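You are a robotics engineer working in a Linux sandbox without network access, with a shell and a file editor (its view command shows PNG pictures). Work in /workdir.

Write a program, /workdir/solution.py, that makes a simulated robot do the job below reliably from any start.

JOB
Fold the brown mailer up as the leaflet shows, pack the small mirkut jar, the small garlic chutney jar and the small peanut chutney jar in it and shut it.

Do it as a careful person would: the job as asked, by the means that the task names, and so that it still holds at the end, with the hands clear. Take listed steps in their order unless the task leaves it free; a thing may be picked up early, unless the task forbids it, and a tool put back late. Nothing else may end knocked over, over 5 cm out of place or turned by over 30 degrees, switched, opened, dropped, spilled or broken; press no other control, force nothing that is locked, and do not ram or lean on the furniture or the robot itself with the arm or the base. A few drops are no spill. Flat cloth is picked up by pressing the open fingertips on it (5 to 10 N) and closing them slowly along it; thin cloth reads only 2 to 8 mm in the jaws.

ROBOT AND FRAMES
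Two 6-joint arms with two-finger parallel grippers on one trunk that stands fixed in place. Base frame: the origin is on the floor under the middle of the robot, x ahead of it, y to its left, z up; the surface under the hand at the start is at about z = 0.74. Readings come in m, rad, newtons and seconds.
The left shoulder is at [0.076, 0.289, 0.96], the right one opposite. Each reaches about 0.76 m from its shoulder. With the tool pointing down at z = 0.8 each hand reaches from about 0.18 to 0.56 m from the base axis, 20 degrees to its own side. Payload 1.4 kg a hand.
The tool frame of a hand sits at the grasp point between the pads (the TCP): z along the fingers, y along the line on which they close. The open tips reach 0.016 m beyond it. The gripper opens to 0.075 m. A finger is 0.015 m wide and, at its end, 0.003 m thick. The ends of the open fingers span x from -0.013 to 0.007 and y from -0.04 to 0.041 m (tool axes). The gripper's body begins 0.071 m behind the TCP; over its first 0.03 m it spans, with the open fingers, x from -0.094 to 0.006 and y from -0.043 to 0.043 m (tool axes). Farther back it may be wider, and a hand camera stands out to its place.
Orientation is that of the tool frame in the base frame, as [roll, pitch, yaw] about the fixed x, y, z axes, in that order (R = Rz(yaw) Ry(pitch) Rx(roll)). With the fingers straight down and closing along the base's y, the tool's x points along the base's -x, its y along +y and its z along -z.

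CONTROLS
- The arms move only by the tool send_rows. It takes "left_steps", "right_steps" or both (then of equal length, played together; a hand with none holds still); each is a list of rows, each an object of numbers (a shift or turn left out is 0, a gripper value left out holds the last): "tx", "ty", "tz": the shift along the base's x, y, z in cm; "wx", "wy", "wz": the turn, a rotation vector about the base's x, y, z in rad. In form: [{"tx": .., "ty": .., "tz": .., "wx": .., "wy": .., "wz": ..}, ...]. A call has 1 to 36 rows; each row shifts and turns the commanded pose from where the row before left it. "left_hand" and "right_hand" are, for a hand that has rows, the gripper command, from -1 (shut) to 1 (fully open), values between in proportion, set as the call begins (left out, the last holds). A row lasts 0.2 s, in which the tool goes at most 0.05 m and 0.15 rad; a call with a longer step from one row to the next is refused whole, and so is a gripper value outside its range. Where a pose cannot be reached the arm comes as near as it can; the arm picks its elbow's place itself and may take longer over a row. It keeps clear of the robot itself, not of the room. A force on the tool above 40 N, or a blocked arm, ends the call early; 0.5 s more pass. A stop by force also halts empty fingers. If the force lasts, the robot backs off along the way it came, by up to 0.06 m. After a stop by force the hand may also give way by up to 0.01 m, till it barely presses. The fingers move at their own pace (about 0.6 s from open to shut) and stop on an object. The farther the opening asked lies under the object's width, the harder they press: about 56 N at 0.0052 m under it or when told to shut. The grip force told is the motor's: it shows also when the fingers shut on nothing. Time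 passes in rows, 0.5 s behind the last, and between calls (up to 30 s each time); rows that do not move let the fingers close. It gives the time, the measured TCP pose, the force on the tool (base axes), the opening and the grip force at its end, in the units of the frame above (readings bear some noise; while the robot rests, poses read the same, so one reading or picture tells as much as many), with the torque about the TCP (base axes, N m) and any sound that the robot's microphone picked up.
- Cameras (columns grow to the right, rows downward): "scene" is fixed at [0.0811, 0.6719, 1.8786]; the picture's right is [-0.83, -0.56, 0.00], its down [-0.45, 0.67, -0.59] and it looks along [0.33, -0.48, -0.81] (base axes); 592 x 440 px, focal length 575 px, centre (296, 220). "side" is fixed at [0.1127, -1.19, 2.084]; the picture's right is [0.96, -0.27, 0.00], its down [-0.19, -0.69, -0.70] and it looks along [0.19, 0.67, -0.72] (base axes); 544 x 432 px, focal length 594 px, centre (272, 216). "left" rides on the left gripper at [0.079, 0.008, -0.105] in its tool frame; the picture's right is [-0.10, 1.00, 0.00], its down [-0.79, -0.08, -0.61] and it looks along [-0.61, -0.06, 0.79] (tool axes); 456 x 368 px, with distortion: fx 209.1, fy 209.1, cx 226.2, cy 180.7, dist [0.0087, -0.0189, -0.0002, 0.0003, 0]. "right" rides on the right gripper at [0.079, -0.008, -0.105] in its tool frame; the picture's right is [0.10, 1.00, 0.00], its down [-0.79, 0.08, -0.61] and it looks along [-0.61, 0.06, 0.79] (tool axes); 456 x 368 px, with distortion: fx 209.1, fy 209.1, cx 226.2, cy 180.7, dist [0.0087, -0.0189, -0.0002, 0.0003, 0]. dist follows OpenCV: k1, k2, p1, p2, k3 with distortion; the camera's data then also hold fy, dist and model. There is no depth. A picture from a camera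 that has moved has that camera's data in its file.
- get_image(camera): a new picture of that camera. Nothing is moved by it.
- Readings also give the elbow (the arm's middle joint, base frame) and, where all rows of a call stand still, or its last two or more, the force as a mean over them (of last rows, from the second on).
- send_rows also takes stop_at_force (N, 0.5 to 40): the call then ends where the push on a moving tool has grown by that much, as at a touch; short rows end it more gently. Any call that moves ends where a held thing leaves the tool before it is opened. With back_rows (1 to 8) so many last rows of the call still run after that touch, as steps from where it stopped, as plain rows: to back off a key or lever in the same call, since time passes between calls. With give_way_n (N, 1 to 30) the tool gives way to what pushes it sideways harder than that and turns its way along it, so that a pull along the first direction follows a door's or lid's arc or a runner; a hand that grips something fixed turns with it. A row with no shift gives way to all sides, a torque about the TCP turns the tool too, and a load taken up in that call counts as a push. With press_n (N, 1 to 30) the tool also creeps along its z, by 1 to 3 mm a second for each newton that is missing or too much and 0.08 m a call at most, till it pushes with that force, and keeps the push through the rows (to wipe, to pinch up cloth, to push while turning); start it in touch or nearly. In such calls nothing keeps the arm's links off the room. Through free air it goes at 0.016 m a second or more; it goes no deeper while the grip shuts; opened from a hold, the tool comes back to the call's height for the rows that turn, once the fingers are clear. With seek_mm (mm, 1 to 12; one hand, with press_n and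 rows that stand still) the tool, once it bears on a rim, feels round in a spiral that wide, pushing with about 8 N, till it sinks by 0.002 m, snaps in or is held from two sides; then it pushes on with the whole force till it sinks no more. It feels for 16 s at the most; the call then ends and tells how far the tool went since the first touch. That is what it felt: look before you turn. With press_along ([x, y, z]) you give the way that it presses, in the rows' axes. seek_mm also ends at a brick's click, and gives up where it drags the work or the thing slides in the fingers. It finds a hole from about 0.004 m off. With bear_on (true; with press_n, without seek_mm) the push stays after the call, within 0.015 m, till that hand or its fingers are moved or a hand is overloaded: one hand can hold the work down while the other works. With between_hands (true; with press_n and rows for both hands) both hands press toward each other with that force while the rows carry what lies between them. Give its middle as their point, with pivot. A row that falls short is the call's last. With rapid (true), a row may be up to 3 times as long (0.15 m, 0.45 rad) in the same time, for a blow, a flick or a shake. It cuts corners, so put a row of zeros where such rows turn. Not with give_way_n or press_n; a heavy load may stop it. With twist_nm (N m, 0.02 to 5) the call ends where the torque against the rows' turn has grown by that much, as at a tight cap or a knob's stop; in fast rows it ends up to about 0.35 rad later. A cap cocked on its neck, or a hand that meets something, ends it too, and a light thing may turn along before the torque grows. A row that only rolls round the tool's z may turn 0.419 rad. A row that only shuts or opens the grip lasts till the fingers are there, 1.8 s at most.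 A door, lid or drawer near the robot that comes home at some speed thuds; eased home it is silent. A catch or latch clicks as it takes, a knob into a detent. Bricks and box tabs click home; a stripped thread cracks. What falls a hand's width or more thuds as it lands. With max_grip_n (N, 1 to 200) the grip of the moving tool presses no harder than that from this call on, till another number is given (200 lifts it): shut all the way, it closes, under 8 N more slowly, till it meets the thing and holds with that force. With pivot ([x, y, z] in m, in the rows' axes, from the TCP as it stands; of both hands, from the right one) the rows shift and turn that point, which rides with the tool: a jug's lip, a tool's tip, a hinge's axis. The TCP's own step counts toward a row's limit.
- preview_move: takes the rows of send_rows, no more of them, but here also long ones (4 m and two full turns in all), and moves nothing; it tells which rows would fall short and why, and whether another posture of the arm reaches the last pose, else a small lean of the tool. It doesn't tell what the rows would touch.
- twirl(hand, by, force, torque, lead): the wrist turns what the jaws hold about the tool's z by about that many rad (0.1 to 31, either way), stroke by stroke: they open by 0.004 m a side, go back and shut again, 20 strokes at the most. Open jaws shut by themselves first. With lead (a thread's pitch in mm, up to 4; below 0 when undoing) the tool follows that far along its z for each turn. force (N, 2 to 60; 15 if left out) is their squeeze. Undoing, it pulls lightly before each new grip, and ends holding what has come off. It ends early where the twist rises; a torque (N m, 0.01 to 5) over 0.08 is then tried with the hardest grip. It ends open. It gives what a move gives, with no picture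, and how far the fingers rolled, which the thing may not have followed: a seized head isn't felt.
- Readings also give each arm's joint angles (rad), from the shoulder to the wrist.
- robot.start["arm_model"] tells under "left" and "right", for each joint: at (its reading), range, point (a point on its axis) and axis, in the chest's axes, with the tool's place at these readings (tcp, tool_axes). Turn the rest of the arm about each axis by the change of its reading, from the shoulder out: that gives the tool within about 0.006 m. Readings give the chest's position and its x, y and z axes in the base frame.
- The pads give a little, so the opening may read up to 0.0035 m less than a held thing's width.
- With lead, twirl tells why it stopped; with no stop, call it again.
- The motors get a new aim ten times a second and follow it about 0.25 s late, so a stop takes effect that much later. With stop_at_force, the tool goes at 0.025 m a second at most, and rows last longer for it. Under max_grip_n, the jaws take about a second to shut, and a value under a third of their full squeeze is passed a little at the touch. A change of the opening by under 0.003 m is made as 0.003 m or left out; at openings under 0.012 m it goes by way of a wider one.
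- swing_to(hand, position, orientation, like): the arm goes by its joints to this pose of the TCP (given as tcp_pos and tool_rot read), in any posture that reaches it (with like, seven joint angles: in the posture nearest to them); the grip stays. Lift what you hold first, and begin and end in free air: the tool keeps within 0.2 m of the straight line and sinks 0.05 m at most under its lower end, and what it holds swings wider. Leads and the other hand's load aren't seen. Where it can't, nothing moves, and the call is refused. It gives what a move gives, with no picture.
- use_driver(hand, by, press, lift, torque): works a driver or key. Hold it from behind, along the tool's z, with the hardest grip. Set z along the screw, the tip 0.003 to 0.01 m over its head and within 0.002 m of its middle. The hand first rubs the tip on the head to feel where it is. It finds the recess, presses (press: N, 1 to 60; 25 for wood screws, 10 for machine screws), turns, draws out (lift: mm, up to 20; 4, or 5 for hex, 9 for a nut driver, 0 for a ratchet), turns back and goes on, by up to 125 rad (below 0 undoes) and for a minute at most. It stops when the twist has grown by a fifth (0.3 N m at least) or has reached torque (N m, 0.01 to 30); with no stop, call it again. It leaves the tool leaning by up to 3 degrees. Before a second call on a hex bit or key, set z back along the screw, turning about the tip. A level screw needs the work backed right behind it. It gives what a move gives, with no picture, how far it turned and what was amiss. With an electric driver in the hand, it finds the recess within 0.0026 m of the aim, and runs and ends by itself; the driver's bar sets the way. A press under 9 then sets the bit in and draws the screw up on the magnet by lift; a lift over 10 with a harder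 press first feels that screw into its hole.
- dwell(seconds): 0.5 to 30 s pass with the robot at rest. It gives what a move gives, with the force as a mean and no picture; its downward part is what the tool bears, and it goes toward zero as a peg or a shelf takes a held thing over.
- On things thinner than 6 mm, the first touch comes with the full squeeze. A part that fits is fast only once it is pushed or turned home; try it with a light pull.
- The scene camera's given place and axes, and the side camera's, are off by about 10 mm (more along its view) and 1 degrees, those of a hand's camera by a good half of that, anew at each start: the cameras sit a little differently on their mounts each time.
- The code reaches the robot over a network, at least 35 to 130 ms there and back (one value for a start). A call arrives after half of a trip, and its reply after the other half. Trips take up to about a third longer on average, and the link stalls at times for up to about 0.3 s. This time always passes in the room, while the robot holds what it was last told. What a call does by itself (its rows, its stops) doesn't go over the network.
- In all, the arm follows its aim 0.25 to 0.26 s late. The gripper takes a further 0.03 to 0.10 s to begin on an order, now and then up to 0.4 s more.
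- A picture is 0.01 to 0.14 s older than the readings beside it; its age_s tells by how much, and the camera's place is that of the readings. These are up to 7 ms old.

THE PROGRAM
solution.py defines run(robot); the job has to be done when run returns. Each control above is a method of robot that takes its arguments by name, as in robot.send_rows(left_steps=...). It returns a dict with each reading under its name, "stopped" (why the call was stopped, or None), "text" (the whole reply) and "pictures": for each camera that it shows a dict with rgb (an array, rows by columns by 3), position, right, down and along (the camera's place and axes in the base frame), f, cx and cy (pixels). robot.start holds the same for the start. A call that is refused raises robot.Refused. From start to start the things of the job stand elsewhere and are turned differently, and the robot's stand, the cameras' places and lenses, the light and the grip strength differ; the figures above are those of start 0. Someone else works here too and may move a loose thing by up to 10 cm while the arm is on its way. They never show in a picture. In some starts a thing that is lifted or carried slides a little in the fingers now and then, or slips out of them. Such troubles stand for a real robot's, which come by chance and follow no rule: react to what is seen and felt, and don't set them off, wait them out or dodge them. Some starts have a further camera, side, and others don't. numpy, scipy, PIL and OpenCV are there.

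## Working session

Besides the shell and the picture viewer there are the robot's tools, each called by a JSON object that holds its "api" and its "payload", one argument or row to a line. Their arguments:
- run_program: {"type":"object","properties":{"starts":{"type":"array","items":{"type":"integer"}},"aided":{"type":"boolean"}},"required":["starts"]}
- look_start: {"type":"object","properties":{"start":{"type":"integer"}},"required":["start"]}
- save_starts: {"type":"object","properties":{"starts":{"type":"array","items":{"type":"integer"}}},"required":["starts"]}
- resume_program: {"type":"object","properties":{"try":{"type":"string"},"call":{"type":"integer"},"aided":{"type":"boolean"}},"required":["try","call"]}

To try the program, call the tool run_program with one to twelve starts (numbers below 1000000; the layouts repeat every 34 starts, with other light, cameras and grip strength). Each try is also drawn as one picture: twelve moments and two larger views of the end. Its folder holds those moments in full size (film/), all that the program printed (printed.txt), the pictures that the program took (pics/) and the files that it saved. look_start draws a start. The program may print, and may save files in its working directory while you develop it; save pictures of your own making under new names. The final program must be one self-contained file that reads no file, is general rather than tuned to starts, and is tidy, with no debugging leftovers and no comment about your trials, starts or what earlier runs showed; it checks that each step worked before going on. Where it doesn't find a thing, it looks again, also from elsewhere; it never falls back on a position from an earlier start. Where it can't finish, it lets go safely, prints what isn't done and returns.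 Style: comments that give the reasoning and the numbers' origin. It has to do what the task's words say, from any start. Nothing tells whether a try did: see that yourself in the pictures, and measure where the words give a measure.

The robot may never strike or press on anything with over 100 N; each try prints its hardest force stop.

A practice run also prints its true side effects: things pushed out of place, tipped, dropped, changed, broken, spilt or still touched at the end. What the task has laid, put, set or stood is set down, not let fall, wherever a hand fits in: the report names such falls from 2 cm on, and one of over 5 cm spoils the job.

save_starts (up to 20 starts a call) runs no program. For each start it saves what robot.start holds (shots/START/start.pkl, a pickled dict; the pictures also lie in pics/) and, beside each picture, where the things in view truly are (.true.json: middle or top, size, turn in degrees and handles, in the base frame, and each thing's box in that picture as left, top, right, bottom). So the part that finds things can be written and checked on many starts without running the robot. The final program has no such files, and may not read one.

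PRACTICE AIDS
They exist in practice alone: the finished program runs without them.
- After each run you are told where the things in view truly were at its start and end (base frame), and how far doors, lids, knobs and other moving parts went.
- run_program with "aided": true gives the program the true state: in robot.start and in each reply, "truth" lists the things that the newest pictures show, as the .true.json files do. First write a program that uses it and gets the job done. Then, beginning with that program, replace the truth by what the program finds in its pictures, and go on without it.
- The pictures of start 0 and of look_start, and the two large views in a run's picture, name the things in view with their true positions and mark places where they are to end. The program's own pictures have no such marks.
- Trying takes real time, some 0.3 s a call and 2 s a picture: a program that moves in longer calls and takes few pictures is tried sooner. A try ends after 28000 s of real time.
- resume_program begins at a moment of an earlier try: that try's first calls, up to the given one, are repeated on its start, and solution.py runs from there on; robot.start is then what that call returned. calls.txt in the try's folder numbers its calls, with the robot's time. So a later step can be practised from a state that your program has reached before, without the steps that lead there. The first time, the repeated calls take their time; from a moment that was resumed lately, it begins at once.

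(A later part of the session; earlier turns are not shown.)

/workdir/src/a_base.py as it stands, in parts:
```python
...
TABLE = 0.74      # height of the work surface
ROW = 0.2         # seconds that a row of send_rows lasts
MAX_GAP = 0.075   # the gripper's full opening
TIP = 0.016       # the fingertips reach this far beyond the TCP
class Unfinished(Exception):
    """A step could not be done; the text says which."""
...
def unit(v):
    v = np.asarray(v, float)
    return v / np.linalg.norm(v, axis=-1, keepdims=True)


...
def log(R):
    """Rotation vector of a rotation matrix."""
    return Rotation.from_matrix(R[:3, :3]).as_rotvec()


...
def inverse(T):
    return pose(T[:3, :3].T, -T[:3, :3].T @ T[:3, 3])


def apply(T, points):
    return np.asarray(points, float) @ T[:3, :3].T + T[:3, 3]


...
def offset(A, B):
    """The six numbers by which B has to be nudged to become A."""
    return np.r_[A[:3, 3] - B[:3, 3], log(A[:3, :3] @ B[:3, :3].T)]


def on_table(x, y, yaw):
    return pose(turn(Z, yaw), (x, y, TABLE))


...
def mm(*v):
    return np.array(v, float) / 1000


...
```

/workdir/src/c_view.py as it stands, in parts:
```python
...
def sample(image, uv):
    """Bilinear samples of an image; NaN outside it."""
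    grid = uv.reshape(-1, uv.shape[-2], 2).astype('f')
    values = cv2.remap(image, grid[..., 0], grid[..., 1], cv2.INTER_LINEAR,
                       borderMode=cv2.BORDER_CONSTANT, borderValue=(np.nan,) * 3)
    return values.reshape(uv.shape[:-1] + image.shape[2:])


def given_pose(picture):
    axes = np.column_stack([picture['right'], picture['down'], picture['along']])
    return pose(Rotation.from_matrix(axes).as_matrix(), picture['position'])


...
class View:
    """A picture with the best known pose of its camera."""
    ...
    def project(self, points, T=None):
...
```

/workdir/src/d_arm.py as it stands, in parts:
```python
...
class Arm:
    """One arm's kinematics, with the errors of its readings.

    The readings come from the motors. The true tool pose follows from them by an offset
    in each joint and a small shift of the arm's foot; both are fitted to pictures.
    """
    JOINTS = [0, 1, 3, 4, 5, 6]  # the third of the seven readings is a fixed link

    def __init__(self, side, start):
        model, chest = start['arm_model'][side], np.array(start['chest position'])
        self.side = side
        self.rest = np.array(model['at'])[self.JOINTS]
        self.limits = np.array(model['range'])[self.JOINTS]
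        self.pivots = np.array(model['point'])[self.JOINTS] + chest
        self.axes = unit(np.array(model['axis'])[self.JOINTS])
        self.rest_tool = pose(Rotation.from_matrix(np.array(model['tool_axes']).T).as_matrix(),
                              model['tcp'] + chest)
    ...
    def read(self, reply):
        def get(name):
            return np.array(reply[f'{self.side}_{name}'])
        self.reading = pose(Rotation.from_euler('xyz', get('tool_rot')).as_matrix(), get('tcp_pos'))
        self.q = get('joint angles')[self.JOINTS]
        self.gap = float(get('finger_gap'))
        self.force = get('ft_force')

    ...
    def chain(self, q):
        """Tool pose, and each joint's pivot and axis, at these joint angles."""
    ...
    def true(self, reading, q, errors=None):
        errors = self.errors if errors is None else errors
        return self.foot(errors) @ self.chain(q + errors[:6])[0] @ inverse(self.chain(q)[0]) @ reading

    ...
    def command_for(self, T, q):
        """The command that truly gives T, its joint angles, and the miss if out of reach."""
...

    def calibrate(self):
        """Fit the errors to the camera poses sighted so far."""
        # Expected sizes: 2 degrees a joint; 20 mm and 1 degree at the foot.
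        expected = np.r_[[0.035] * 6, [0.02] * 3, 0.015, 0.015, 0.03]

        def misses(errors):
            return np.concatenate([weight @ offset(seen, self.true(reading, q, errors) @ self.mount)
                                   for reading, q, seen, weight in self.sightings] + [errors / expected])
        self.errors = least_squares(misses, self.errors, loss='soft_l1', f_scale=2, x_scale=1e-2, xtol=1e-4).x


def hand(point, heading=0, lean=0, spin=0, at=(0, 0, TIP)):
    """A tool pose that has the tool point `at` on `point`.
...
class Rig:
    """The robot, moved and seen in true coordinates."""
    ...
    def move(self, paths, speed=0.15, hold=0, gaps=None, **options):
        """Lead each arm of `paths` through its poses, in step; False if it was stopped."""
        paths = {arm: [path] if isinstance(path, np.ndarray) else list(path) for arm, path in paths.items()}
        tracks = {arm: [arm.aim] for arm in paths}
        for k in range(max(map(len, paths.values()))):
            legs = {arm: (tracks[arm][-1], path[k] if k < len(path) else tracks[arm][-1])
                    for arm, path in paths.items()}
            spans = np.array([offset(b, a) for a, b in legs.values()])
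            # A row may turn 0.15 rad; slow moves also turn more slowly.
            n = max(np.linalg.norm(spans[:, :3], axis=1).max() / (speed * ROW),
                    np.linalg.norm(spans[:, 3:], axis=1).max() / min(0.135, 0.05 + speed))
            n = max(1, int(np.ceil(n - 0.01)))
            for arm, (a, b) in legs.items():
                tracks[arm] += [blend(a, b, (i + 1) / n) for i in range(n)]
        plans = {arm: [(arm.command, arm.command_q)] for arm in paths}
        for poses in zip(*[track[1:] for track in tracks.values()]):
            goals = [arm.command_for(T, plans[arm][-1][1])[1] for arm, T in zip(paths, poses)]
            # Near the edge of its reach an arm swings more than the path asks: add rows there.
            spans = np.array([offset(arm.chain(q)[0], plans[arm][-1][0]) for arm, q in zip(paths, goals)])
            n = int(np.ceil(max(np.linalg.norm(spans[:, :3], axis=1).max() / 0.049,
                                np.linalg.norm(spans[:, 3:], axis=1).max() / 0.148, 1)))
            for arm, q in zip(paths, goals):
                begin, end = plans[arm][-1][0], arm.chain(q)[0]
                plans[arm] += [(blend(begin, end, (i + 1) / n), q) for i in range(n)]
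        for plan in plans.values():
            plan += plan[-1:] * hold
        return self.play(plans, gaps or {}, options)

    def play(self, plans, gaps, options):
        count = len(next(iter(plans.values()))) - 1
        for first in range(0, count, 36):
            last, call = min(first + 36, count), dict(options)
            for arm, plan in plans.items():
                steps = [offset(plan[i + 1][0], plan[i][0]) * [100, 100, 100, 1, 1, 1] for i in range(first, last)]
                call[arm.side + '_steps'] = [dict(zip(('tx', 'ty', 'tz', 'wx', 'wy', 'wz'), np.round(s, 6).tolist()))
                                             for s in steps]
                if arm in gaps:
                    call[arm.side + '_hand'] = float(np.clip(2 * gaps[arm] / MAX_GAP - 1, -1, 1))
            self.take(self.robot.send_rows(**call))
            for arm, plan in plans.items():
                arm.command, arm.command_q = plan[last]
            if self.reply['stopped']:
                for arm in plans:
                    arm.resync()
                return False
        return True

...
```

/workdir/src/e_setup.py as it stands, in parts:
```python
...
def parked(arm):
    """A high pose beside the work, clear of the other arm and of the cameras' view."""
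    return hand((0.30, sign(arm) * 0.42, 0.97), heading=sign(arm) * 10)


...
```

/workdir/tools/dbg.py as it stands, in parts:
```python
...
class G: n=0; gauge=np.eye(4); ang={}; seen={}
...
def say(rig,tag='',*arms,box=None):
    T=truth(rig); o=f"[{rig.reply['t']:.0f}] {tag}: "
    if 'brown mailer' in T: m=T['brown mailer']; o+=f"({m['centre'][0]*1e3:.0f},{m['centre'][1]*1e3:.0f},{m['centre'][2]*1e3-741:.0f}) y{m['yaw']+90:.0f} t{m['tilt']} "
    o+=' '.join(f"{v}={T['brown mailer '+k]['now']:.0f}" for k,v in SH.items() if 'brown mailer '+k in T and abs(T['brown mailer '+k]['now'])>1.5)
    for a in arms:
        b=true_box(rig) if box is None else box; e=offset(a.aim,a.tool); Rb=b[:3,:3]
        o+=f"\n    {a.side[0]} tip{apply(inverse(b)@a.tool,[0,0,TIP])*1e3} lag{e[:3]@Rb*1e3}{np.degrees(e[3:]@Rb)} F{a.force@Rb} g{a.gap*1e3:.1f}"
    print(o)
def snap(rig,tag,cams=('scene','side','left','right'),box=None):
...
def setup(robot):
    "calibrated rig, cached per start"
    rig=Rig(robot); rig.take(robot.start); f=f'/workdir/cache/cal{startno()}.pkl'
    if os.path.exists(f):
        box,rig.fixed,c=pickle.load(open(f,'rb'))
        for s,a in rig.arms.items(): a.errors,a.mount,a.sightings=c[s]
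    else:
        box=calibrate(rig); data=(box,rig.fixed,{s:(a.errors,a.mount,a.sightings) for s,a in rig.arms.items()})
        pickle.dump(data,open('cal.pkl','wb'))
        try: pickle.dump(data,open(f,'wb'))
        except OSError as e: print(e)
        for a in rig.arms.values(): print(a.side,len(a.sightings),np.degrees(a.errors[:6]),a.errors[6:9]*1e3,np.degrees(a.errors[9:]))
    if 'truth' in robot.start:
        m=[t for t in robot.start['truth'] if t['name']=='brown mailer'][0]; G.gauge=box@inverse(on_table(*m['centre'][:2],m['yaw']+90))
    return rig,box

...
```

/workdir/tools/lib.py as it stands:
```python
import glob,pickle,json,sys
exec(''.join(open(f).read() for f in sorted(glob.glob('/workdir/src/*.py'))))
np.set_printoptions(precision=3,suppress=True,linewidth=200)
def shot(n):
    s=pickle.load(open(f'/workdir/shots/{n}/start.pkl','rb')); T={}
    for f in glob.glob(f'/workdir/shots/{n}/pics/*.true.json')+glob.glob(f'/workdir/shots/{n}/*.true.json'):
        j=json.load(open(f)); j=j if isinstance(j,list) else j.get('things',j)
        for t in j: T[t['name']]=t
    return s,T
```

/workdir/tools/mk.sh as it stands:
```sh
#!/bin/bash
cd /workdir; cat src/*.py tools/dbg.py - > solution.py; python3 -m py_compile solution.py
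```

View /workdir/v/s.png

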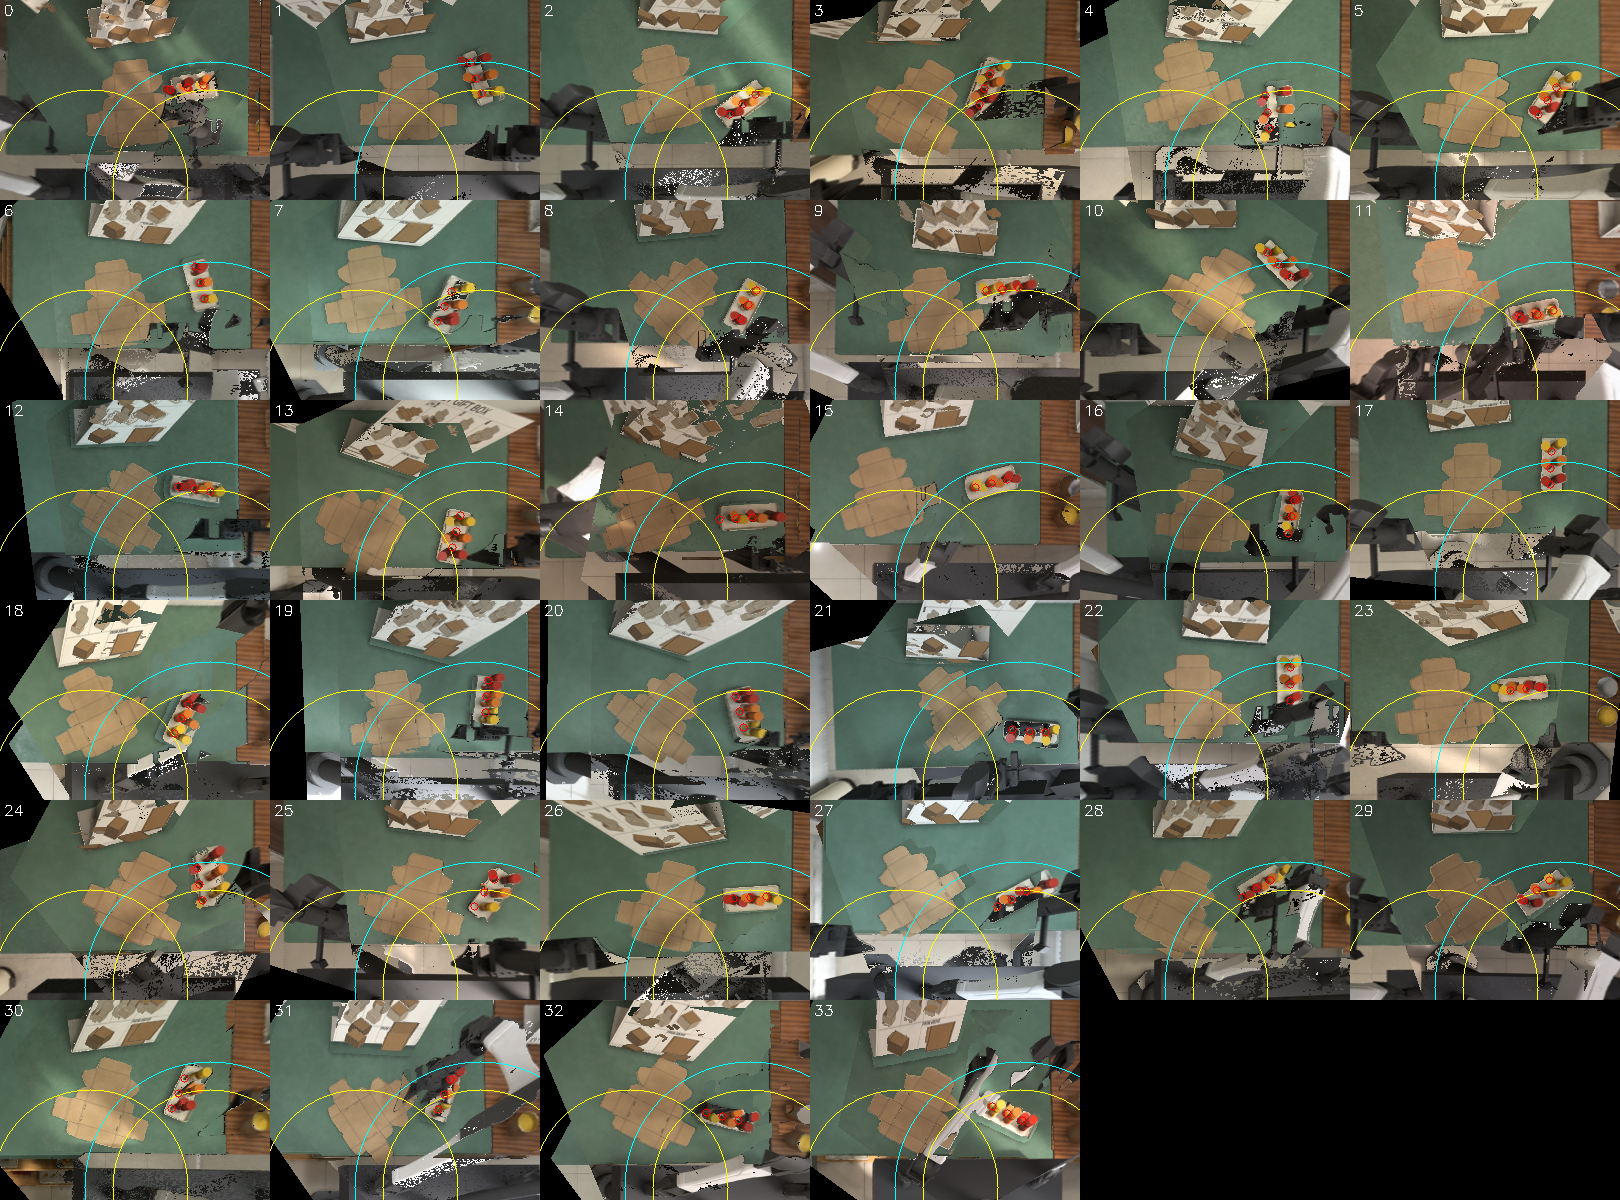

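```bash
cd /workdir
cat > /tmp/a.py <<'E'
exec(open('/workdir/tools/lib.py').read())
for n in range(34):
    s,T=shot(n)
    J=np.array([t['centre'][:2] for k,t in T.items() if k.startswith('small')])
    tr=[t for k,t in T.items() if 'tray' in k]; lf=[t for k,t in T.items() if 'leaflet' in k]
    # table edge
    xs=np.arange(0.1,0.45,.002); ys=np.arange(-.35,.5,.01); g=np.stack(np.broadcast_arrays(xs[:,None],ys[None],TABLE),-1)
    e=[]
    for cam in('scene','side'):
        v=View(s['pictures'][cam],given_pose(s['pictures'][cam])); w=np.nan_to_num(sample(v.warmth,v.project(g)))<-.04
        f=w.mean(1); e.append(xs[np.argmax(f>0.12)])
    d=unit(J[np.argmax(np.linalg.norm(J-J.mean(0),axis=1))]-J.mean(0)); c=J.mean(0); nrm=np.array([-d[1],d[0]])
    P=np.array([c+a*d+b*nrm for a in np.linspace(-.135,.135,28) for b in np.linspace(-.06,.06,13)])
    def need(P,x0,x1,m):
        k=(P[:,0]>x0)&(P[:,0]<x1); return P[k,1].max()+m if k.any() else -1
    print(n,'edge',np.array(e),'mailer',np.array(T['brown mailer']['centre'][:2]),'need y: flap %.2f jar %.2f rest %.2f'%(need(P,.33,.47,.265),need(J,.28,.52,.32),need(P,.26,.65,.16)),'jar r',np.sort(np.linalg.norm(J-[.06,-.3],axis=1)).round(2),'leaf',lf[0]['centre'][:2] if lf else None)
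E
python3 /tmp/a.py
```

```text
0 edge [0.25 0.23] mailer [0.384 0.118] need y: flap -1.00 jar -1.00 rest 0.12 jar r [0.52 0.52 0.53] leaf None
1 edge [0.29  0.276] mailer [0.427 0.072] need y: flap -0.01 jar -1.00 rest -0.04 jar r [0.47 0.55 0.63] leaf None
2 edge [0.294 0.282] mailer [0.473 0.098] need y: flap 0.15 jar 0.12 rest 0.04 jar r [0.38 0.42 0.47] leaf None
3 edge [0.264 0.236] mailer [0.394 0.241] need y: flap 0.24 jar 0.23 rest 0.14 jar r [0.47 0.53 0.59] leaf None
4 edge [0.294 0.274] mailer [0.487 0.219] need y: flap 0.14 jar 0.13 rest 0.04 jar r [0.32 0.4  0.48] leaf None
5 edge [0.24  0.252] mailer [0.391 0.145] need y: flap 0.15 jar 0.13 rest 0.05 jar r [0.38 0.44 0.5 ] leaf None
6 edge [0.286 0.262] mailer [0.415 0.156] need y: flap 0.04 jar 0.05 rest -0.01 jar r [0.45 0.53 0.61] leaf None
7 edge [0.296 0.278] mailer [0.466 0.241] need y: flap 0.26 jar 0.23 rest 0.15 jar r [0.4  0.45 0.5 ] leaf None
8 edge [0.278 0.294] mailer [0.462 0.09 ] need y: flap 0.09 jar 0.07 rest -0.01 jar r [0.35 0.42 0.49] leaf None
9 edge [0.23  0.246] mailer [0.374 0.126] need y: flap -1.00 jar -1.00 rest 0.09 jar r [0.5  0.5  0.52] leaf None
10 edge [0.334 0.32 ] mailer [0.471 0.095] need y: flap -1.00 jar -1.00 rest -0.03 jar r [0.56 0.62 0.69] leaf None
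11 edge [0.274 0.1  ] mailer [0.494 0.239] need y: flap 0.22 jar 0.22 rest 0.12 jar r [0.39 0.39 0.41] leaf None
12 edge [0.226 0.242] mailer [0.41  0.161] need y: flap -1.00 jar -1.00 rest 0.08 jar r [0.48 0.5  0.53] leaf None
13 edge [0.166 0.176] mailer [0.353 0.22 ] need y: flap 0.15 jar 0.14 rest 0.06 jar r [0.24 0.31 0.38] leaf None
14 edge [0.256 0.224] mailer [0.378 0.208] need y: flap 0.17 jar 0.17 rest 0.07 jar r [0.35 0.35 0.37] leaf None
15 edge [0.282 0.288] mailer [0.464 0.346] need y: flap -1.00 jar -1.00 rest 0.15 jar r [0.54 0.55 0.55] leaf None
16 edge [0.192 0.216] mailer [0.365 0.115] need y: flap 0.03 jar 0.03 rest -0.07 jar r [0.28 0.36 0.44] leaf None
17 edge [0.352 0.336] mailer [0.473 0.137] need y: flap -1.00 jar -1.00 rest -0.03 jar r [0.52 0.6  0.68] leaf None
18 edge [0.196 0.184] mailer [0.373 0.223] need y: flap 0.21 jar 0.20 rest 0.12 jar r [0.33 0.37 0.43] leaf None
19 edge [0.214 0.244] mailer [0.378 0.095] need y: flap 0.00 jar -0.01 rest -0.10 jar r [0.38 0.46 0.54] leaf None
20 edge [0.226 0.248] mailer [0.368 0.194] need y: flap 0.09 jar 0.07 rest 0.00 jar r [0.3  0.38 0.47] leaf None
21 edge [0.162 0.198] mailer [ 0.413 -0.023] need y: flap 0.06 jar 0.06 rest -0.05 jar r [0.29 0.29 0.3 ] leaf None
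22 edge [0.29  0.292] mailer [0.423 0.17 ] need y: flap 0.02 jar 0.02 rest -0.08 jar r [0.44 0.52 0.6 ] leaf None
23 edge [0.286 0.302] mailer [0.414 0.269] need y: flap -1.00 jar -1.00 rest 0.17 jar r [0.51 0.52 0.55] leaf None
24 edge [0.246 0.244] mailer [0.415 0.115] need y: flap 0.06 jar 0.06 rest -0.02 jar r [0.44 0.52 0.6 ] leaf None
25 edge [0.284 0.288] mailer [0.432 0.056] need y: flap 0.07 jar 0.05 rest -0.03 jar r [0.41 0.48 0.55] leaf None
26 edge [0.22  0.242] mailer [0.406 0.12 ] need y: flap 0.10 jar 0.10 rest -0.00 jar r [0.45 0.46 0.47] leaf None
27 edge [0.348 0.336] mailer [0.485 0.201] need y: flap 0.14 jar 0.13 rest 0.05 jar r [0.42 0.45 0.48] leaf None
28 edge [0.264 0.234] mailer [0.373 0.326] need y: flap 0.24 jar 0.26 rest 0.17 jar r [0.51 0.52 0.55] leaf None
29 edge [0.28 0.28] mailer [0.456 0.173] need y: flap 0.19 jar 0.20 rest 0.12 jar r [0.48 0.5  0.54] leaf None
30 edge [0.236 0.212] mailer [0.406 0.265] need y: flap 0.23 jar 0.21 rest 0.13 jar r [0.44 0.5  0.56] leaf None
31 edge [0.224 0.234] mailer [0.411 0.294] need y: flap 0.25 jar 0.23 rest 0.14 jar r [0.44 0.5  0.56] leaf None
32 edge [0.192 0.176] mailer [0.41  0.222] need y: flap 0.25 jar 0.24 rest 0.14 jar r [0.34 0.38 0.44] leaf None
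33 edge [0.21  0.224] mailer [0.418 0.226] need y: flap 0.18 jar 0.16 rest 0.07 jar r [0.34 0.38 0.43] leaf None
```

```bash
cd /workdir
python3 - <<'E'
exec(open('/workdir/tools/lib.py').read())
s,T=shot(0)
for side in('left','right'):
    a=Arm(side,s); print(a.rest,a.limits.T,a.pivots,a.axes,a.rest_tool,a.q,sep='\n')
    P=apply(inverse(a.rest_tool),a.pivots[3:]); print(P*1e3)
E
cat runs/017_start0/calls.txt | head -5; ls runs/017_start0
```

```text
[0.604 0.394 1.462 1.305 1.578 0.605]
[[-2.583 -1.536  0.035 -1.536  0.035 -2.059]
 [ 3.019  2.059  3.054  1.536  3.107  2.059]]
[[0.06  0.3   0.919]
 [0.076 0.288 0.96 ]
 [0.16  0.231 1.204]
 [0.367 0.088 1.192]
 [0.399 0.066 1.118]
 [0.366 0.089 1.083]]
[[ 0.     0.    -1.   ]
 [ 0.568  0.823  0.   ]
 [ 0.568  0.823  0.   ]
 [ 0.568  0.823  0.   ]
 [ 0.823 -0.568 -0.019]
 [ 0.011 -0.017  1.   ]]
[[-1.    -0.001 -0.011  0.32 ]
 [-0.001  1.     0.017  0.091]
 [ 0.011  0.017 -1.     0.953]
 [ 0.     0.     0.     1.   ]]
[0.604 0.394 1.463 1.306 1.578 0.606]
[[ -44.282    0.397 -240.324]
 [ -76.474  -22.478 -166.344]
 [ -43.974   -0.039 -131.006]]
[-0.642  0.076  1.7    1.355  1.582 -0.64 ]
[[-2.583 -1.536  0.035 -1.536  0.035 -2.059]
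 [ 3.019  2.059  3.054  1.536  3.107  2.059]]
[[ 0.06  -0.3    0.919]
 [ 0.076 -0.312  0.96 ]
 [ 0.092 -0.324  1.223]
 [ 0.294 -0.475  1.232]
 [ 0.326 -0.499  1.158]
 [ 0.295 -0.476  1.123]]
[[ 0.     0.     1.   ]
 [ 0.599  0.801  0.   ]
 [ 0.599  0.801  0.   ]
 [ 0.599  0.801  0.   ]
 [-0.801  0.599 -0.011]
 [ 0.002 -0.016 -1.   ]]
[[-1.     0.002  0.002  0.251]
 [ 0.002  1.    -0.016 -0.478]
 [-0.002 -0.016 -1.     0.992]
 [ 0.     0.     0.     1.   ]]
[-0.642  0.077  1.7    1.354  1.583 -0.641]
[[ -43.554   -0.668 -240.336]
 [ -75.659  -23.555 -166.308]
 [ -44.047    0.039 -131.032]]
1 3.8 s send_rows
2 6.2 s send_rows
3 8.2 s send_rows
4 9.8 s send_rows
5 11.4 s send_rows
calls.txt
film
film.png
pics
printed.txt
solution.py
```

```bash
cd /workdir && python3 - <<'E'
import re
p='src/d_arm.py'; s=open(p).read()
s=s.replace('''    JOINTS = [0, 1, 3, 4, 5, 6]  # the third of the seven readings is a fixed link
''','''    JOINTS = [0, 1, 3, 4, 5, 6]  # the third of the seven readings is a fixed link
    STIFFNESS = np.array([80, 80, 80, 10, 10, 10])  # N m per radian that a joint trails its command
''')
s=s.replace('''    def calibrate(self):
        """Fit the errors''','''    def posture(self, T):
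        """Joint angles for T with the elbow up, from no matter where, and the miss."""
        reach = T[:3, 3] - 0.2 * T[:3, 2] - self.pivots[0]
        tries = []
        for roll in (0, 1.5, -1.5):
            q = np.array([-np.arctan2(reach[1], reach[0]) * -self.axes[0, 2], 0.8, 1.5, 0.5, np.pi / 2, roll])
            tries.append(self.command_for(T, q)[1:])
            if tries[-1][1] < 1e-4:
                break
        return min(tries, key=lambda t: t[1])

    def pushing(self, T, force, at=(0, 0, TIP)):
        """The pose to aim for so that the tool, held up at T, pushes with this force at its point `at`."""
        q, _ = self.posture(T)
        _, pivots, axes = self.chain(q + self.errors[:6])
        torques = np.cross(axes, apply(T, at) - pivots) @ np.asarray(force, float)
        ahead = q + torques / self.STIFFNESS
        return self.true(self.chain(ahead)[0], ahead) @ inverse(self.true(self.chain(q)[0], q)) @ T

    def calibrate(self):
        """Fit the errors''')
s=s.replace('''            goals = [arm.command_for(T, plans[arm][-1][1])[1] for arm, T in zip(paths, poses)]
''','''            _, goals, misses = zip(*[arm.command_for(T, plans[arm][-1][1]) for arm, T in zip(paths, poses)])
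            if max(misses) > 0.02:
                raise Unfinished('a place is out of reach')
''')
s=s.replace('''    def play(self, plans''','''    def swing(self, goals, speed=0.25, hold=0, gaps=None):
        """Take each arm to its pose by turning its joints evenly; for free air only."""
        paths = {}
        for arm, T in goals.items():
            q, miss = arm.posture(T)
            if miss > 0.02:
                raise Unfinished('a place is out of reach')
            paths[arm] = (arm.command_q, q)
        n = 0
        while True:  # as many rows as it takes to keep each within the limits of a row
            n += 1
            plans = {arm: [(arm.chain(q)[0], q) for q in np.linspace(*ends, n + 1)] for arm, ends in paths.items()}
            for arm, plan in plans.items():
                plan[0] = (arm.command, arm.command_q)
            spans = np.array([offset(b[0], a[0]) for plan in plans.values() for a, b in zip(plan, plan[1:])])
            excess = max(np.linalg.norm(spans[:, :3], axis=1).max() / min(0.049, speed * ROW),
                         np.linalg.norm(spans[:, 3:], axis=1).max() / 0.148)
            if excess <= 1:
                break
            n = max(n, int(n * excess) - 1) if n < 3 else n
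        for plan in plans.values():
            plan += plan[-1:] * hold
        return self.play(plans, gaps or {}, {})

    def play(self, plans''')
open(p,'w').write(s)

p='tools/dbg.py'; s=open(p).read()
s+='''

# ---- collision cloud of a hand (tool frame) and arm
from scipy.spatial import cKDTree, ConvexHull
def _hull(P,step=.006):
    P=np.array(P,float)/1e3; out=[]
    for s in ConvexHull(P).simplices:
        a,b,c=P[s]; n=int(max(np.linalg.norm(b-a),np.linalg.norm(c-a),np.linalg.norm(c-b))/step)+1
        out+=[a+(b-a)*i/n+(c-a)*j/n for i in range(n+1) for j in range(n+1-i)]
    return np.unique(np.round(np.array(out)/.002),axis=0)*.002
_F=_hull([(x,y,z) for x0,x1,t,z in((-6,7,2.7,16),(-25,7,7.4,-11),(-41,7,17,-34),(-55,7,21,-46),(-94,7,23,-64)) for x in(x0,x1) for y in(0,t)])
_c=[(np.cos(a),np.sin(a)) for a in np.arange(0,6.28,.524)]
_B=np.vstack([_hull([(x,y,z) for x in(-94,6) for y in(-45,45) for z in(-68,-101)]),_hull([(-44+34*c,34*s,z) for c,s in _c for z in(-101,-200)]),
   _hull([(x,y,z) for x in(72,98) for y in(-20,20) for z in(-97,-124)]),_hull([(x,y,z) for x in(0,80) for y in(-6,6) for z in(-110,-124)])])
def cloud(arm,T,gap,q=None):
    P=apply(T,np.vstack([_B,_F+[0,gap/2,0],(_F+[0,gap/2,0])*[1,-1,1]]))
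    if q is not None:
        _,pv,ax=arm.chain(q); j4=apply(T,mm(-44,0,-166)); ex=[]
        for a,b,r in((pv[2],pv[3],.035),(pv[3],j4,.042)):
            u=unit(np.cross(b-a,[.3,.5,.8])); v=np.cross(unit(b-a),u)
            ex+=[a+(b-a)*t+r*(c*u+s*v) for t in np.linspace(-.1,1.1,16) for c,s in _c]
        P=np.vstack([P,ex])
    return P
def clear(A,B): return cKDTree(A).query(B,distance_upper_bound=.2)[0].min()
_play=Rig.play
def play(self,plans,gaps,options):
    t0=time.process_time(); n=len(next(iter(plans.values()))); worst=(1,0); low=1
    if getattr(G,'check',True):
      for i in sorted(set(list(range(n-1,0,-4)))):
        C=[]
        for a in (self.left,self.right):
            c,q=plans[a][i] if a in plans else (a.reading,a.q); T=a.true(c,q); T[2,3]+=max(0,TABLE-apply(T,[0,0,TIP])[2])
            C.append(cloud(a,T,gaps.get(a,a.gap),q)); low=min(low,apply(T,_B)[:,2].min()-TABLE)
        worst=min(worst,(clear(C[0][::3],C[1][::3]),i))
      if worst[0]<.015: print(f'   CLOSE hands {worst[0]*1e3:.0f} mm at row {worst[1]}/{n}')
      if low<.012: print(f'   LOW body {low*1e3:.0f} mm')
    o=_play(self,plans,gaps,options)
    G.log=getattr(G,'log',[])+[(a.side,a.command_q,a.q,a.force,np.array(self.reply[a.side+'_moment'])) for a in plans]; pickle.dump(G.log,open('log.pkl','wb'))
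    return o
Rig.play=play

# ---- checkpoints: mark(job,'name') saves; resume('RUN','name') restores when run through resume_program
class Counted:
    def __init__(s,r,n=0): s._r=r; G.calls=n; s.start=r.start; s.Refused=r.Refused
    def __getattr__(s,k):
        f=getattr(s._r,k)
        def g(*a,**kw): G.calls+=1; return f(*a,**kw)
        return g
def mark(rig,name,*state):
    r=rig.robot; rig.robot=None
    pickle.dump((rig,state,G.calls,G.gauge,G.seen),open(f'mark_{name}.pkl','wb')); rig.robot=r; print(f'== {name} call {G.calls}')
def restore(robot,run,name):
    import glob,sys,types
    class U(pickle.Unpickler):
        def find_class(s,m,n): return globals()[n] if n in globals() and not m.startswith('numpy') else super().find_class(m,n)
    rig,state,n,G.gauge,G.seen=U(open(glob.glob(f'/workdir/runs/{run}_*/mark_{name}.pkl')[0],'rb')).load()
    rig.robot=Counted(robot,n)
    if 'truth' in robot.start: rig.reply['truth']=robot.start['truth']
    return (rig,*state)
'''
s=s.replace("rig=Rig(robot); rig.take","robot=Counted(robot); rig=Rig(robot); rig.take")
open(p,'w').write(s)
E
cat > tools/off.py <<'E'
exec(open('/workdir/tools/lib.py').read()); exec(open('/workdir/tools/dbg.py').read())
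class FR: start=shot(0)[0]
rig=Rig(FR); L,R=rig.left,rig.right
BOXES=[on_table(*b) for b in((.37,.12,0),(.43,.12,0),(.37,.26,0),(.40,.22,0))]
def chk(tag,gl=0,gr=0,**P):
    o=tag+': '
    for b in BOXES:
        C=[]
        for k,T in P.items():
            a=L if k=='l' else R; q,m=a.posture(b@T); mg=np.minimum(q-a.limits[:,0],a.limits[:,1]-q); 
            o+=f"{k}:"+(f"MISS{m*1e3:.0f}" if m>1e-3 else f"j{mg.argmin()+1}={np.degrees(mg.min()):.0f}")+' '; C.append(cloud(a,b@T,gl if k=='l' else gr,q))
        if len(C)==2: o+=f"d{clear(*C)*1e3:.0f} "
        o+='| '
    print(o,'low',[int(apply(T,_B)[:,2].min()*1e3) for T in P.values()])
def h(p,*a,**k): return hand(mm(*p),*a,**k)
E
cat > /tmp/a.py <<'E'
exec(open('/workdir/tools/off.py').read())
pad=mm(0,37.5,16)
for sp,at in((90,pad),(-90,pad*[1,-1,1])):
  for lean in(8,25):
    for hs in (0,40,-40):
      chk(f'F1 {sp} {lean} {hs}',.075,0,l=h((-124,10,0),0,lean,sp,at=at),r=h((25,-30,3),60,35,hs))
E
python3 /tmp/a.py
```

```text
F1 90 8 0: l:MISS19 r:j2=71 d27 | l:j6=2 r:j2=64 d27 | l:j3=20 r:j3=43 d27 | l:j6=22 r:j2=51 d27 |  low [82, 38]
F1 90 8 40: l:MISS19 r:j6=71 d0 | l:j6=2 r:j2=66 d0 | l:j3=20 r:j2=48 d0 | l:j6=22 r:j2=53 d0 |  low [82, 44]
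F1 90 8 -40: l:MISS19 r:j2=71 d27 | l:j6=2 r:j2=62 d27 | l:j3=20 r:j2=47 d27 | l:j6=22 r:j2=51 d27 |  low [82, 44]
F1 90 25 0: l:MISS41 r:j2=71 d47 | l:MISS9 r:j2=64 d47 | l:j3=3 r:j3=43 d47 | l:j3=10 r:j2=51 d47 |  low [73, 38]
F1 90 25 40: l:MISS41 r:j6=71 d1 | l:MISS9 r:j2=66 d1 | l:j3=3 r:j2=48 d1 | l:j3=10 r:j2=53 d1 |  low [73, 44]
F1 90 25 -40: l:MISS41 r:j2=71 d46 | l:MISS9 r:j2=62 d46 | l:j3=3 r:j2=47 d46 | l:j3=10 r:j2=51 d46 |  low [73, 44]
F1 -90 8 0: l:j3=44 r:j2=71 d0 | l:j3=55 r:j2=64 d0 | l:j3=23 r:j3=43 d0 | l:j3=34 r:j2=51 d0 |  low [81, 38]
F1 -90 8 40: l:j3=44 r:j6=71 d0 | l:j3=55 r:j2=66 d0 | l:j3=23 r:j2=48 d0 | l:j3=34 r:j2=53 d0 |  low [81, 44]
F1 -90 8 -40: l:j3=44 r:j2=71 d10 | l:j3=55 r:j2=62 d10 | l:j3=23 r:j2=47 d10 | l:j3=34 r:j2=51 d10 |  low [81, 44]
F1 -90 25 0: l:j3=32 r:j2=71 d17 | l:j3=40 r:j2=64 d17 | l:j3=7 r:j3=43 d17 | l:j3=18 r:j2=51 d17 |  low [72, 38]
F1 -90 25 40: l:j3=32 r:j6=71 d0 | l:j3=40 r:j2=66 d0 | l:j3=7 r:j2=48 d0 | l:j3=18 r:j2=53 d0 |  low [72, 44]
F1 -90 25 -40: l:j3=32 r:j2=71 d19 | l:j3=40 r:j2=62 d19 | l:j3=7 r:j2=47 d19 | l:j3=18 r:j2=51 d19 |  low [72, 44]
```

```bash
cd /workdir
tools/mk.sh <<'E'
def run(robot):
    rig,box=setup(robot); L,R=rig.left,rig.right
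    H=lambda p,*a,**k: box@hand(mm(*p),*a,**k)
    V=lambda *f: box[:3,:3]@np.array(f,float)
    pad=mm(0,-37.5,16)
    rig.swing({L:H((-135,25,50),0,8,-90,at=pad),R:H((30,-40,50),65,40,0)},gaps={L:MAX_GAP,R:0})
    hold=H((30,-40,3),65,40,0); low=H((-135,25,0),0,8,-90,at=pad)
    rig.move({R:hold,L:low},speed=.06)
    rig.move({R:R.pushing(hold,V(-4,0,-27)),L:L.pushing(low,V(0,0,-5),pad)},speed=.06,hold=1); say(rig,'down',L,R)
    def arc(a,n,t,lean=8):
        c,s=np.cos(np.radians(a)),np.sin(np.radians(a))
        return L.pushing(H((-56.5-67*c,25,67*s),0,lean,-90,at=pad),V(n*c+t*s,0,-n*s+t*c),pad)
    rig.move({L:[arc(0,2,-5),arc(0,12,-4)]},speed=.05,hold=1); say(rig,'push',L,R); snap(rig,'push',('left','right'))
    for a,n,t in ((5,12,2),(12,12,4),(20,12,4),(30,10,3),(45,8,2),(60,6,2)):
        rig.move({L:arc(a,n,t)},speed=.04,hold=1); say(rig,f'a{a}',L); snap(rig,f'a{a}',('left','right'))
    rig.move({L:H((-135,25,45),0,8,-90,at=pad)},speed=.06,hold=2); say(rig,'rel',L)
E
```

```text
(no output)
```

{"api": "run_program", "payload": {
  "starts": [0],
  "aided": true
}}

```text
start 0: the program ran to its end; ended at 16 s after 25 calls; force stops 0; side effects: gift box is still touched; gift box front is still touched; picture: runs/018_start0/film.png
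truly, at the start (base frame, m): brown mailer middle [0.384, 0.118, 0.741], turned -84.0 degrees; small mirkut jar middle [0.551, -0.104, 0.766], turned -152.0 degrees; brown mailer inside top [0.388, 0.118, 0.743], turned -84.0 degrees; small garlic chutney jar middle [0.563, -0.185, 0.766], turned -152.0 degrees; small peanut chutney jar middle [0.575, -0.266, 0.766], turned -152.0 degrees; brown mailer front wall middle [0.295, 0.108, 0.741], turned to 0.0 degrees (shut 90.0, open 0.0); brown mailer right front ear middle [0.309, -0.011, 0.741], turned to -0.0 degrees (shut 90.0, open 0.0); brown mailer right outer wall middle [0.398, -0.014, 0.741], turned to -0.0 degrees (shut 90.0, open 0.0); brown mailer left front ear middle [0.283, 0.228, 0.741], turned to -0.0 degrees (shut 90.0, open 0.0); brown mailer right wall top middle [0.402, -0.05, 0.741], turned to 0.0 degrees (shut 90.0, open 0.0); brown mailer back wall middle [0.474, 0.127, 0.741], turned to -0.0 degrees (shut 90.0, open 0.0); brown mailer left outer wall middle [0.37, 0.249, 0.741], turned to -0.0 degrees (shut 90.0, open 0.0); brown mailer right back ear middle [0.485, 0.008, 0.741], turned to 0.0 degrees (shut 90.0, open 0.0); rice tin middle [0.365, -0.585, 0.762], turned -90.0 degrees; brown mailer right inner wall middle [0.406, -0.086, 0.741], turned to 0.0 degrees (shut 90.0, open 0.0); brown mailer left wall top middle [0.366, 0.286, 0.741], turned to 0.0 degrees (shut 90.0, open 0.0)
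truly, at the end (base frame, m): brown mailer middle [0.381, 0.117, 0.742], turned -83.0 degrees; small mirkut jar middle [0.551, -0.104, 0.766], turned -152.0 degrees; brown mailer inside top [0.385, 0.118, 0.743], turned -83.0 degrees; small garlic chutney jar middle [0.563, -0.185, 0.766], turned -152.0 degrees; small peanut chutney jar middle [0.575, -0.266, 0.766], turned -152.0 degrees; brown mailer front wall middle [0.292, 0.107, 0.741], turned to -0.0 degrees (shut 90.0, open 0.0); brown mailer right outer wall middle [0.396, -0.014, 0.742], turned to 0.0 degrees (shut 90.0, open 0.0); brown mailer right back ear middle [0.483, 0.008, 0.742], turned to 0.0 degrees (shut 90.0, open 0.0); brown mailer back wall middle [0.47, 0.128, 0.741], turned to -0.0 degrees (shut 90.0, open 0.0); brown mailer left front ear middle [0.279, 0.226, 0.742], turned to 0.0 degrees (shut 90.0, open 0.0); brown mailer right wall top middle [0.4, -0.051, 0.742], turned to 0.0 degrees (shut 90.0, open 0.0); brown mailer right front ear middle [0.307, -0.012, 0.742], turned to 0.0 degrees (shut 90.0, open 0.0); brown mailer right inner wall middle [0.404, -0.087, 0.742], turned to 0.0 degrees (shut 90.0, open 0.0); brown mailer right lid wing middle [0.571, 0.027, 0.742], turned to 0.0 degrees (shut 90.0, open 0.0); brown mailer lid middle [0.558, 0.138, 0.741], turned to 0.0 degrees (shut 90.0, open 0.0); brown mailer left outer wall middle [0.365, 0.248, 0.742], turned to 0.0 degrees (shut 90.0, open 0.0)
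truly, parts that move: brown mailer front wall turns from 90 (shut) to 0 (open) degrees: 0 at the start, 0 to 0 on the way, -0 at the end; brown mailer right front ear turns from 90 (shut) to 0 (open) degrees: -0 at the start, -0 to -0 on the way, 0 at the end; brown mailer right outer wall turns from 90 (shut) to 0 (open) degrees: -0 at the start, -0 to -0 on the way, 0 at the end; brown mailer left front ear turns from 90 (shut) to 0 (open) degrees: -0 at the start, -0 to -0 on the way, 0 at the end; brown mailer right wall top turns from 90 (shut) to 0 (open) degrees: 0 at the start, 0 to 0 on the way, 0 at the end; brown mailer back wall turns from 90 (shut) to 0 (open) degrees: -0 at the start, -0 to -0 on the way, -0 at the end; brown mailer left outer wall turns from 90 (shut) to 0 (open) degrees: -0 at the start, -0 to -0 on the way, 0 at the end; brown mailer right back ear turns from 90 (shut) to 0 (open) degrees: 0 at the start, 0 to 0 on the way, 0 at the end
CLOSE hands 1 mm at row 15/20
   extra {'right hand out of reach, approached as far as the arm can': 'row 2 (row 2: the arm would meet the other arm; short by 0.009 m and 0.035 rad)'}
[7] down: (384,118,0) y6 t0 
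    l tip[-95.9  23.2   6.6] lag[-2.3  1.8 -6.5][-0.  -0.1 -0. ] F[-0.6  1.   1.1] g75.0
    r tip[ 28.1 -52.1   8.2] lag[-141.3  -99.8 -110.3][-23.3  27.2  -0. ] F[-2.1 -0.9  2.4] g0.0
   CLOSE hands 1 mm at row 12/13
   extra {'left hand out of reach, approached as far as the arm can': 'row 1 (row 1: the arm would meet the other arm; short by 0.008 m and 0.017 rad)'}
[8] push: (384,118,0) y6 t0 
    l tip[-95.9  23.2   6.6] lag[ 82.1 -25.8  23.8][ -5.  -17.2   0.8] F[-0.1  1.2  0.9] g75.0
    r tip[ 28.2 -52.1   8.4] lag[-141.4  -99.8 -110.5][-23.4  27.3  -0. ] F[0.4 0.4 1.6] g0.0
   CLOSE hands 0 mm at row 3/4
   extra {'left hand out of reach, approached as far as the arm can': 'row 1 (row 1: the arm would meet the other arm; short by 0.006 m and 0.0 rad)'}
[9] a5: (384,118,0) y6 t0 
    l tip[-96.   23.3   6.6] lag[ 83.  -25.6  35.6][ -4.8 -17.5   0.7] F[-0.  -0.6  0.8] g75.0
   CLOSE hands 1 mm at row 3/4
   extra {'left hand out of reach, approached as far as the arm can': 'row 1 (row 1: the arm would meet the other arm; short by 0.004 m and 0.0 rad)'}
[10] a12: (384,118,0) y6 t0 
    l tip[-96.   23.3   6.7] lag[ 86.4 -25.8  45.6][ -4.9 -18.1   0.7] F[1.  1.6 0.6] g75.0
   CLOSE hands 1 mm at row 2/3
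   extra {'left hand out of reach, approached as far as the arm can': 'row 1 (row 1: the arm would meet the other arm; short by 0.008 m and 0.0 rad)'}
[11] a20: (384,118,0) y6 t0 
    l tip[-96.   23.3   6.6] lag[ 89.1 -25.3  53. ][ -4.9 -18.2   0.8] F[-0.1 -0.2  1.4] g75.0
   CLOSE hands 0 mm at row 3/4
[12] a30: (384,118,0) y6 t0 
    l tip[-108.    31.4    5.9] lag[ 90.7 -28.   53.7][ -5.3 -17.9   0.9] F[ 0.3 -0.9  0.1] g75.0
   CLOSE hands 1 mm at row 3/4
[13] a45: (384,118,0) y6 t0 
    l tip[-118.    38.3    7.7] lag[ 91.9 -27.7  54.3][ -5.2 -17.5   1.1] F[-0.9 -0.2 -0.3] g75.0
   CLOSE hands 1 mm at row 2/3
[15] a60: (384,118,0) y6 t0 
    l tip[-118.4   44.2   13.4] lag[ 91.2 -28.2  53.2][ -5.2 -17.8   1. ] F[-1.5 -0.1  0.4] g75.0
   CLOSE hands 1 mm at row 1/10
   extra {'left hand out of reach, approached as far as the arm can': "row 5 (row 5: the arm would meet the robot's body; short by 0.005 m and 0.0 rad)"}
[16] rel: (381,117,1) y7 t0 
    l tip[-146.1   49.7    6.5] lag[ 48.5 -21.2  43.7][ -4.5 -11.9   1.4] F[3.1 0.  3.6] g75.0
```

```bash
cd /workdir
tools/mk.sh <<'E'
def run(robot):
    rig,box=setup(robot); L,R=rig.left,rig.right; G.check=False
    H=lambda p,*a,**k: box@hand(mm(*p),*a,**k)
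    for a,p,hd in ((L,(0,330,0),-30),(R,(-60,-330,0),60)):
      p=np.array(p)
      for lean,spin in ((5,0),(35,0),(30,60)):
        rig.swing({a:H(p+(0,0,40),hd,lean,spin)},gaps={a:0})
        for d in ((0,0,-15),(0,0,-40),(20,0,-40),(-20,0,-40),(0,20,-40),(0,-20,-40),(0,0,-25),(0,0,30)):
            rig.move({a:H(p+d,hd,lean,spin)},speed=.1,hold=2)
      rig.swing({a:parked(a)})
    for s,a in rig.arms.items():
        D=[];Tq=[]
        for side,qc,q,f,m in G.log:
            if side!=s: continue
            T,pv,ax=a.chain(q); D.append(qc-q); Tq.append(-(np.cross(ax,T[:3,3]-pv)@f+ax@m))
        D=np.array(D);Tq=np.array(Tq)
        for j in range(6):
            k,c=np.polyfit(D[:,j],Tq[:,j],1); print(s,j+1,f'k={k:.1f} c={c:.2f} res={np.std(Tq[:,j]-k*D[:,j]-c):.2f} range={np.ptp(Tq[:,j]):.2f}')
E
```

```text
(no output)
```

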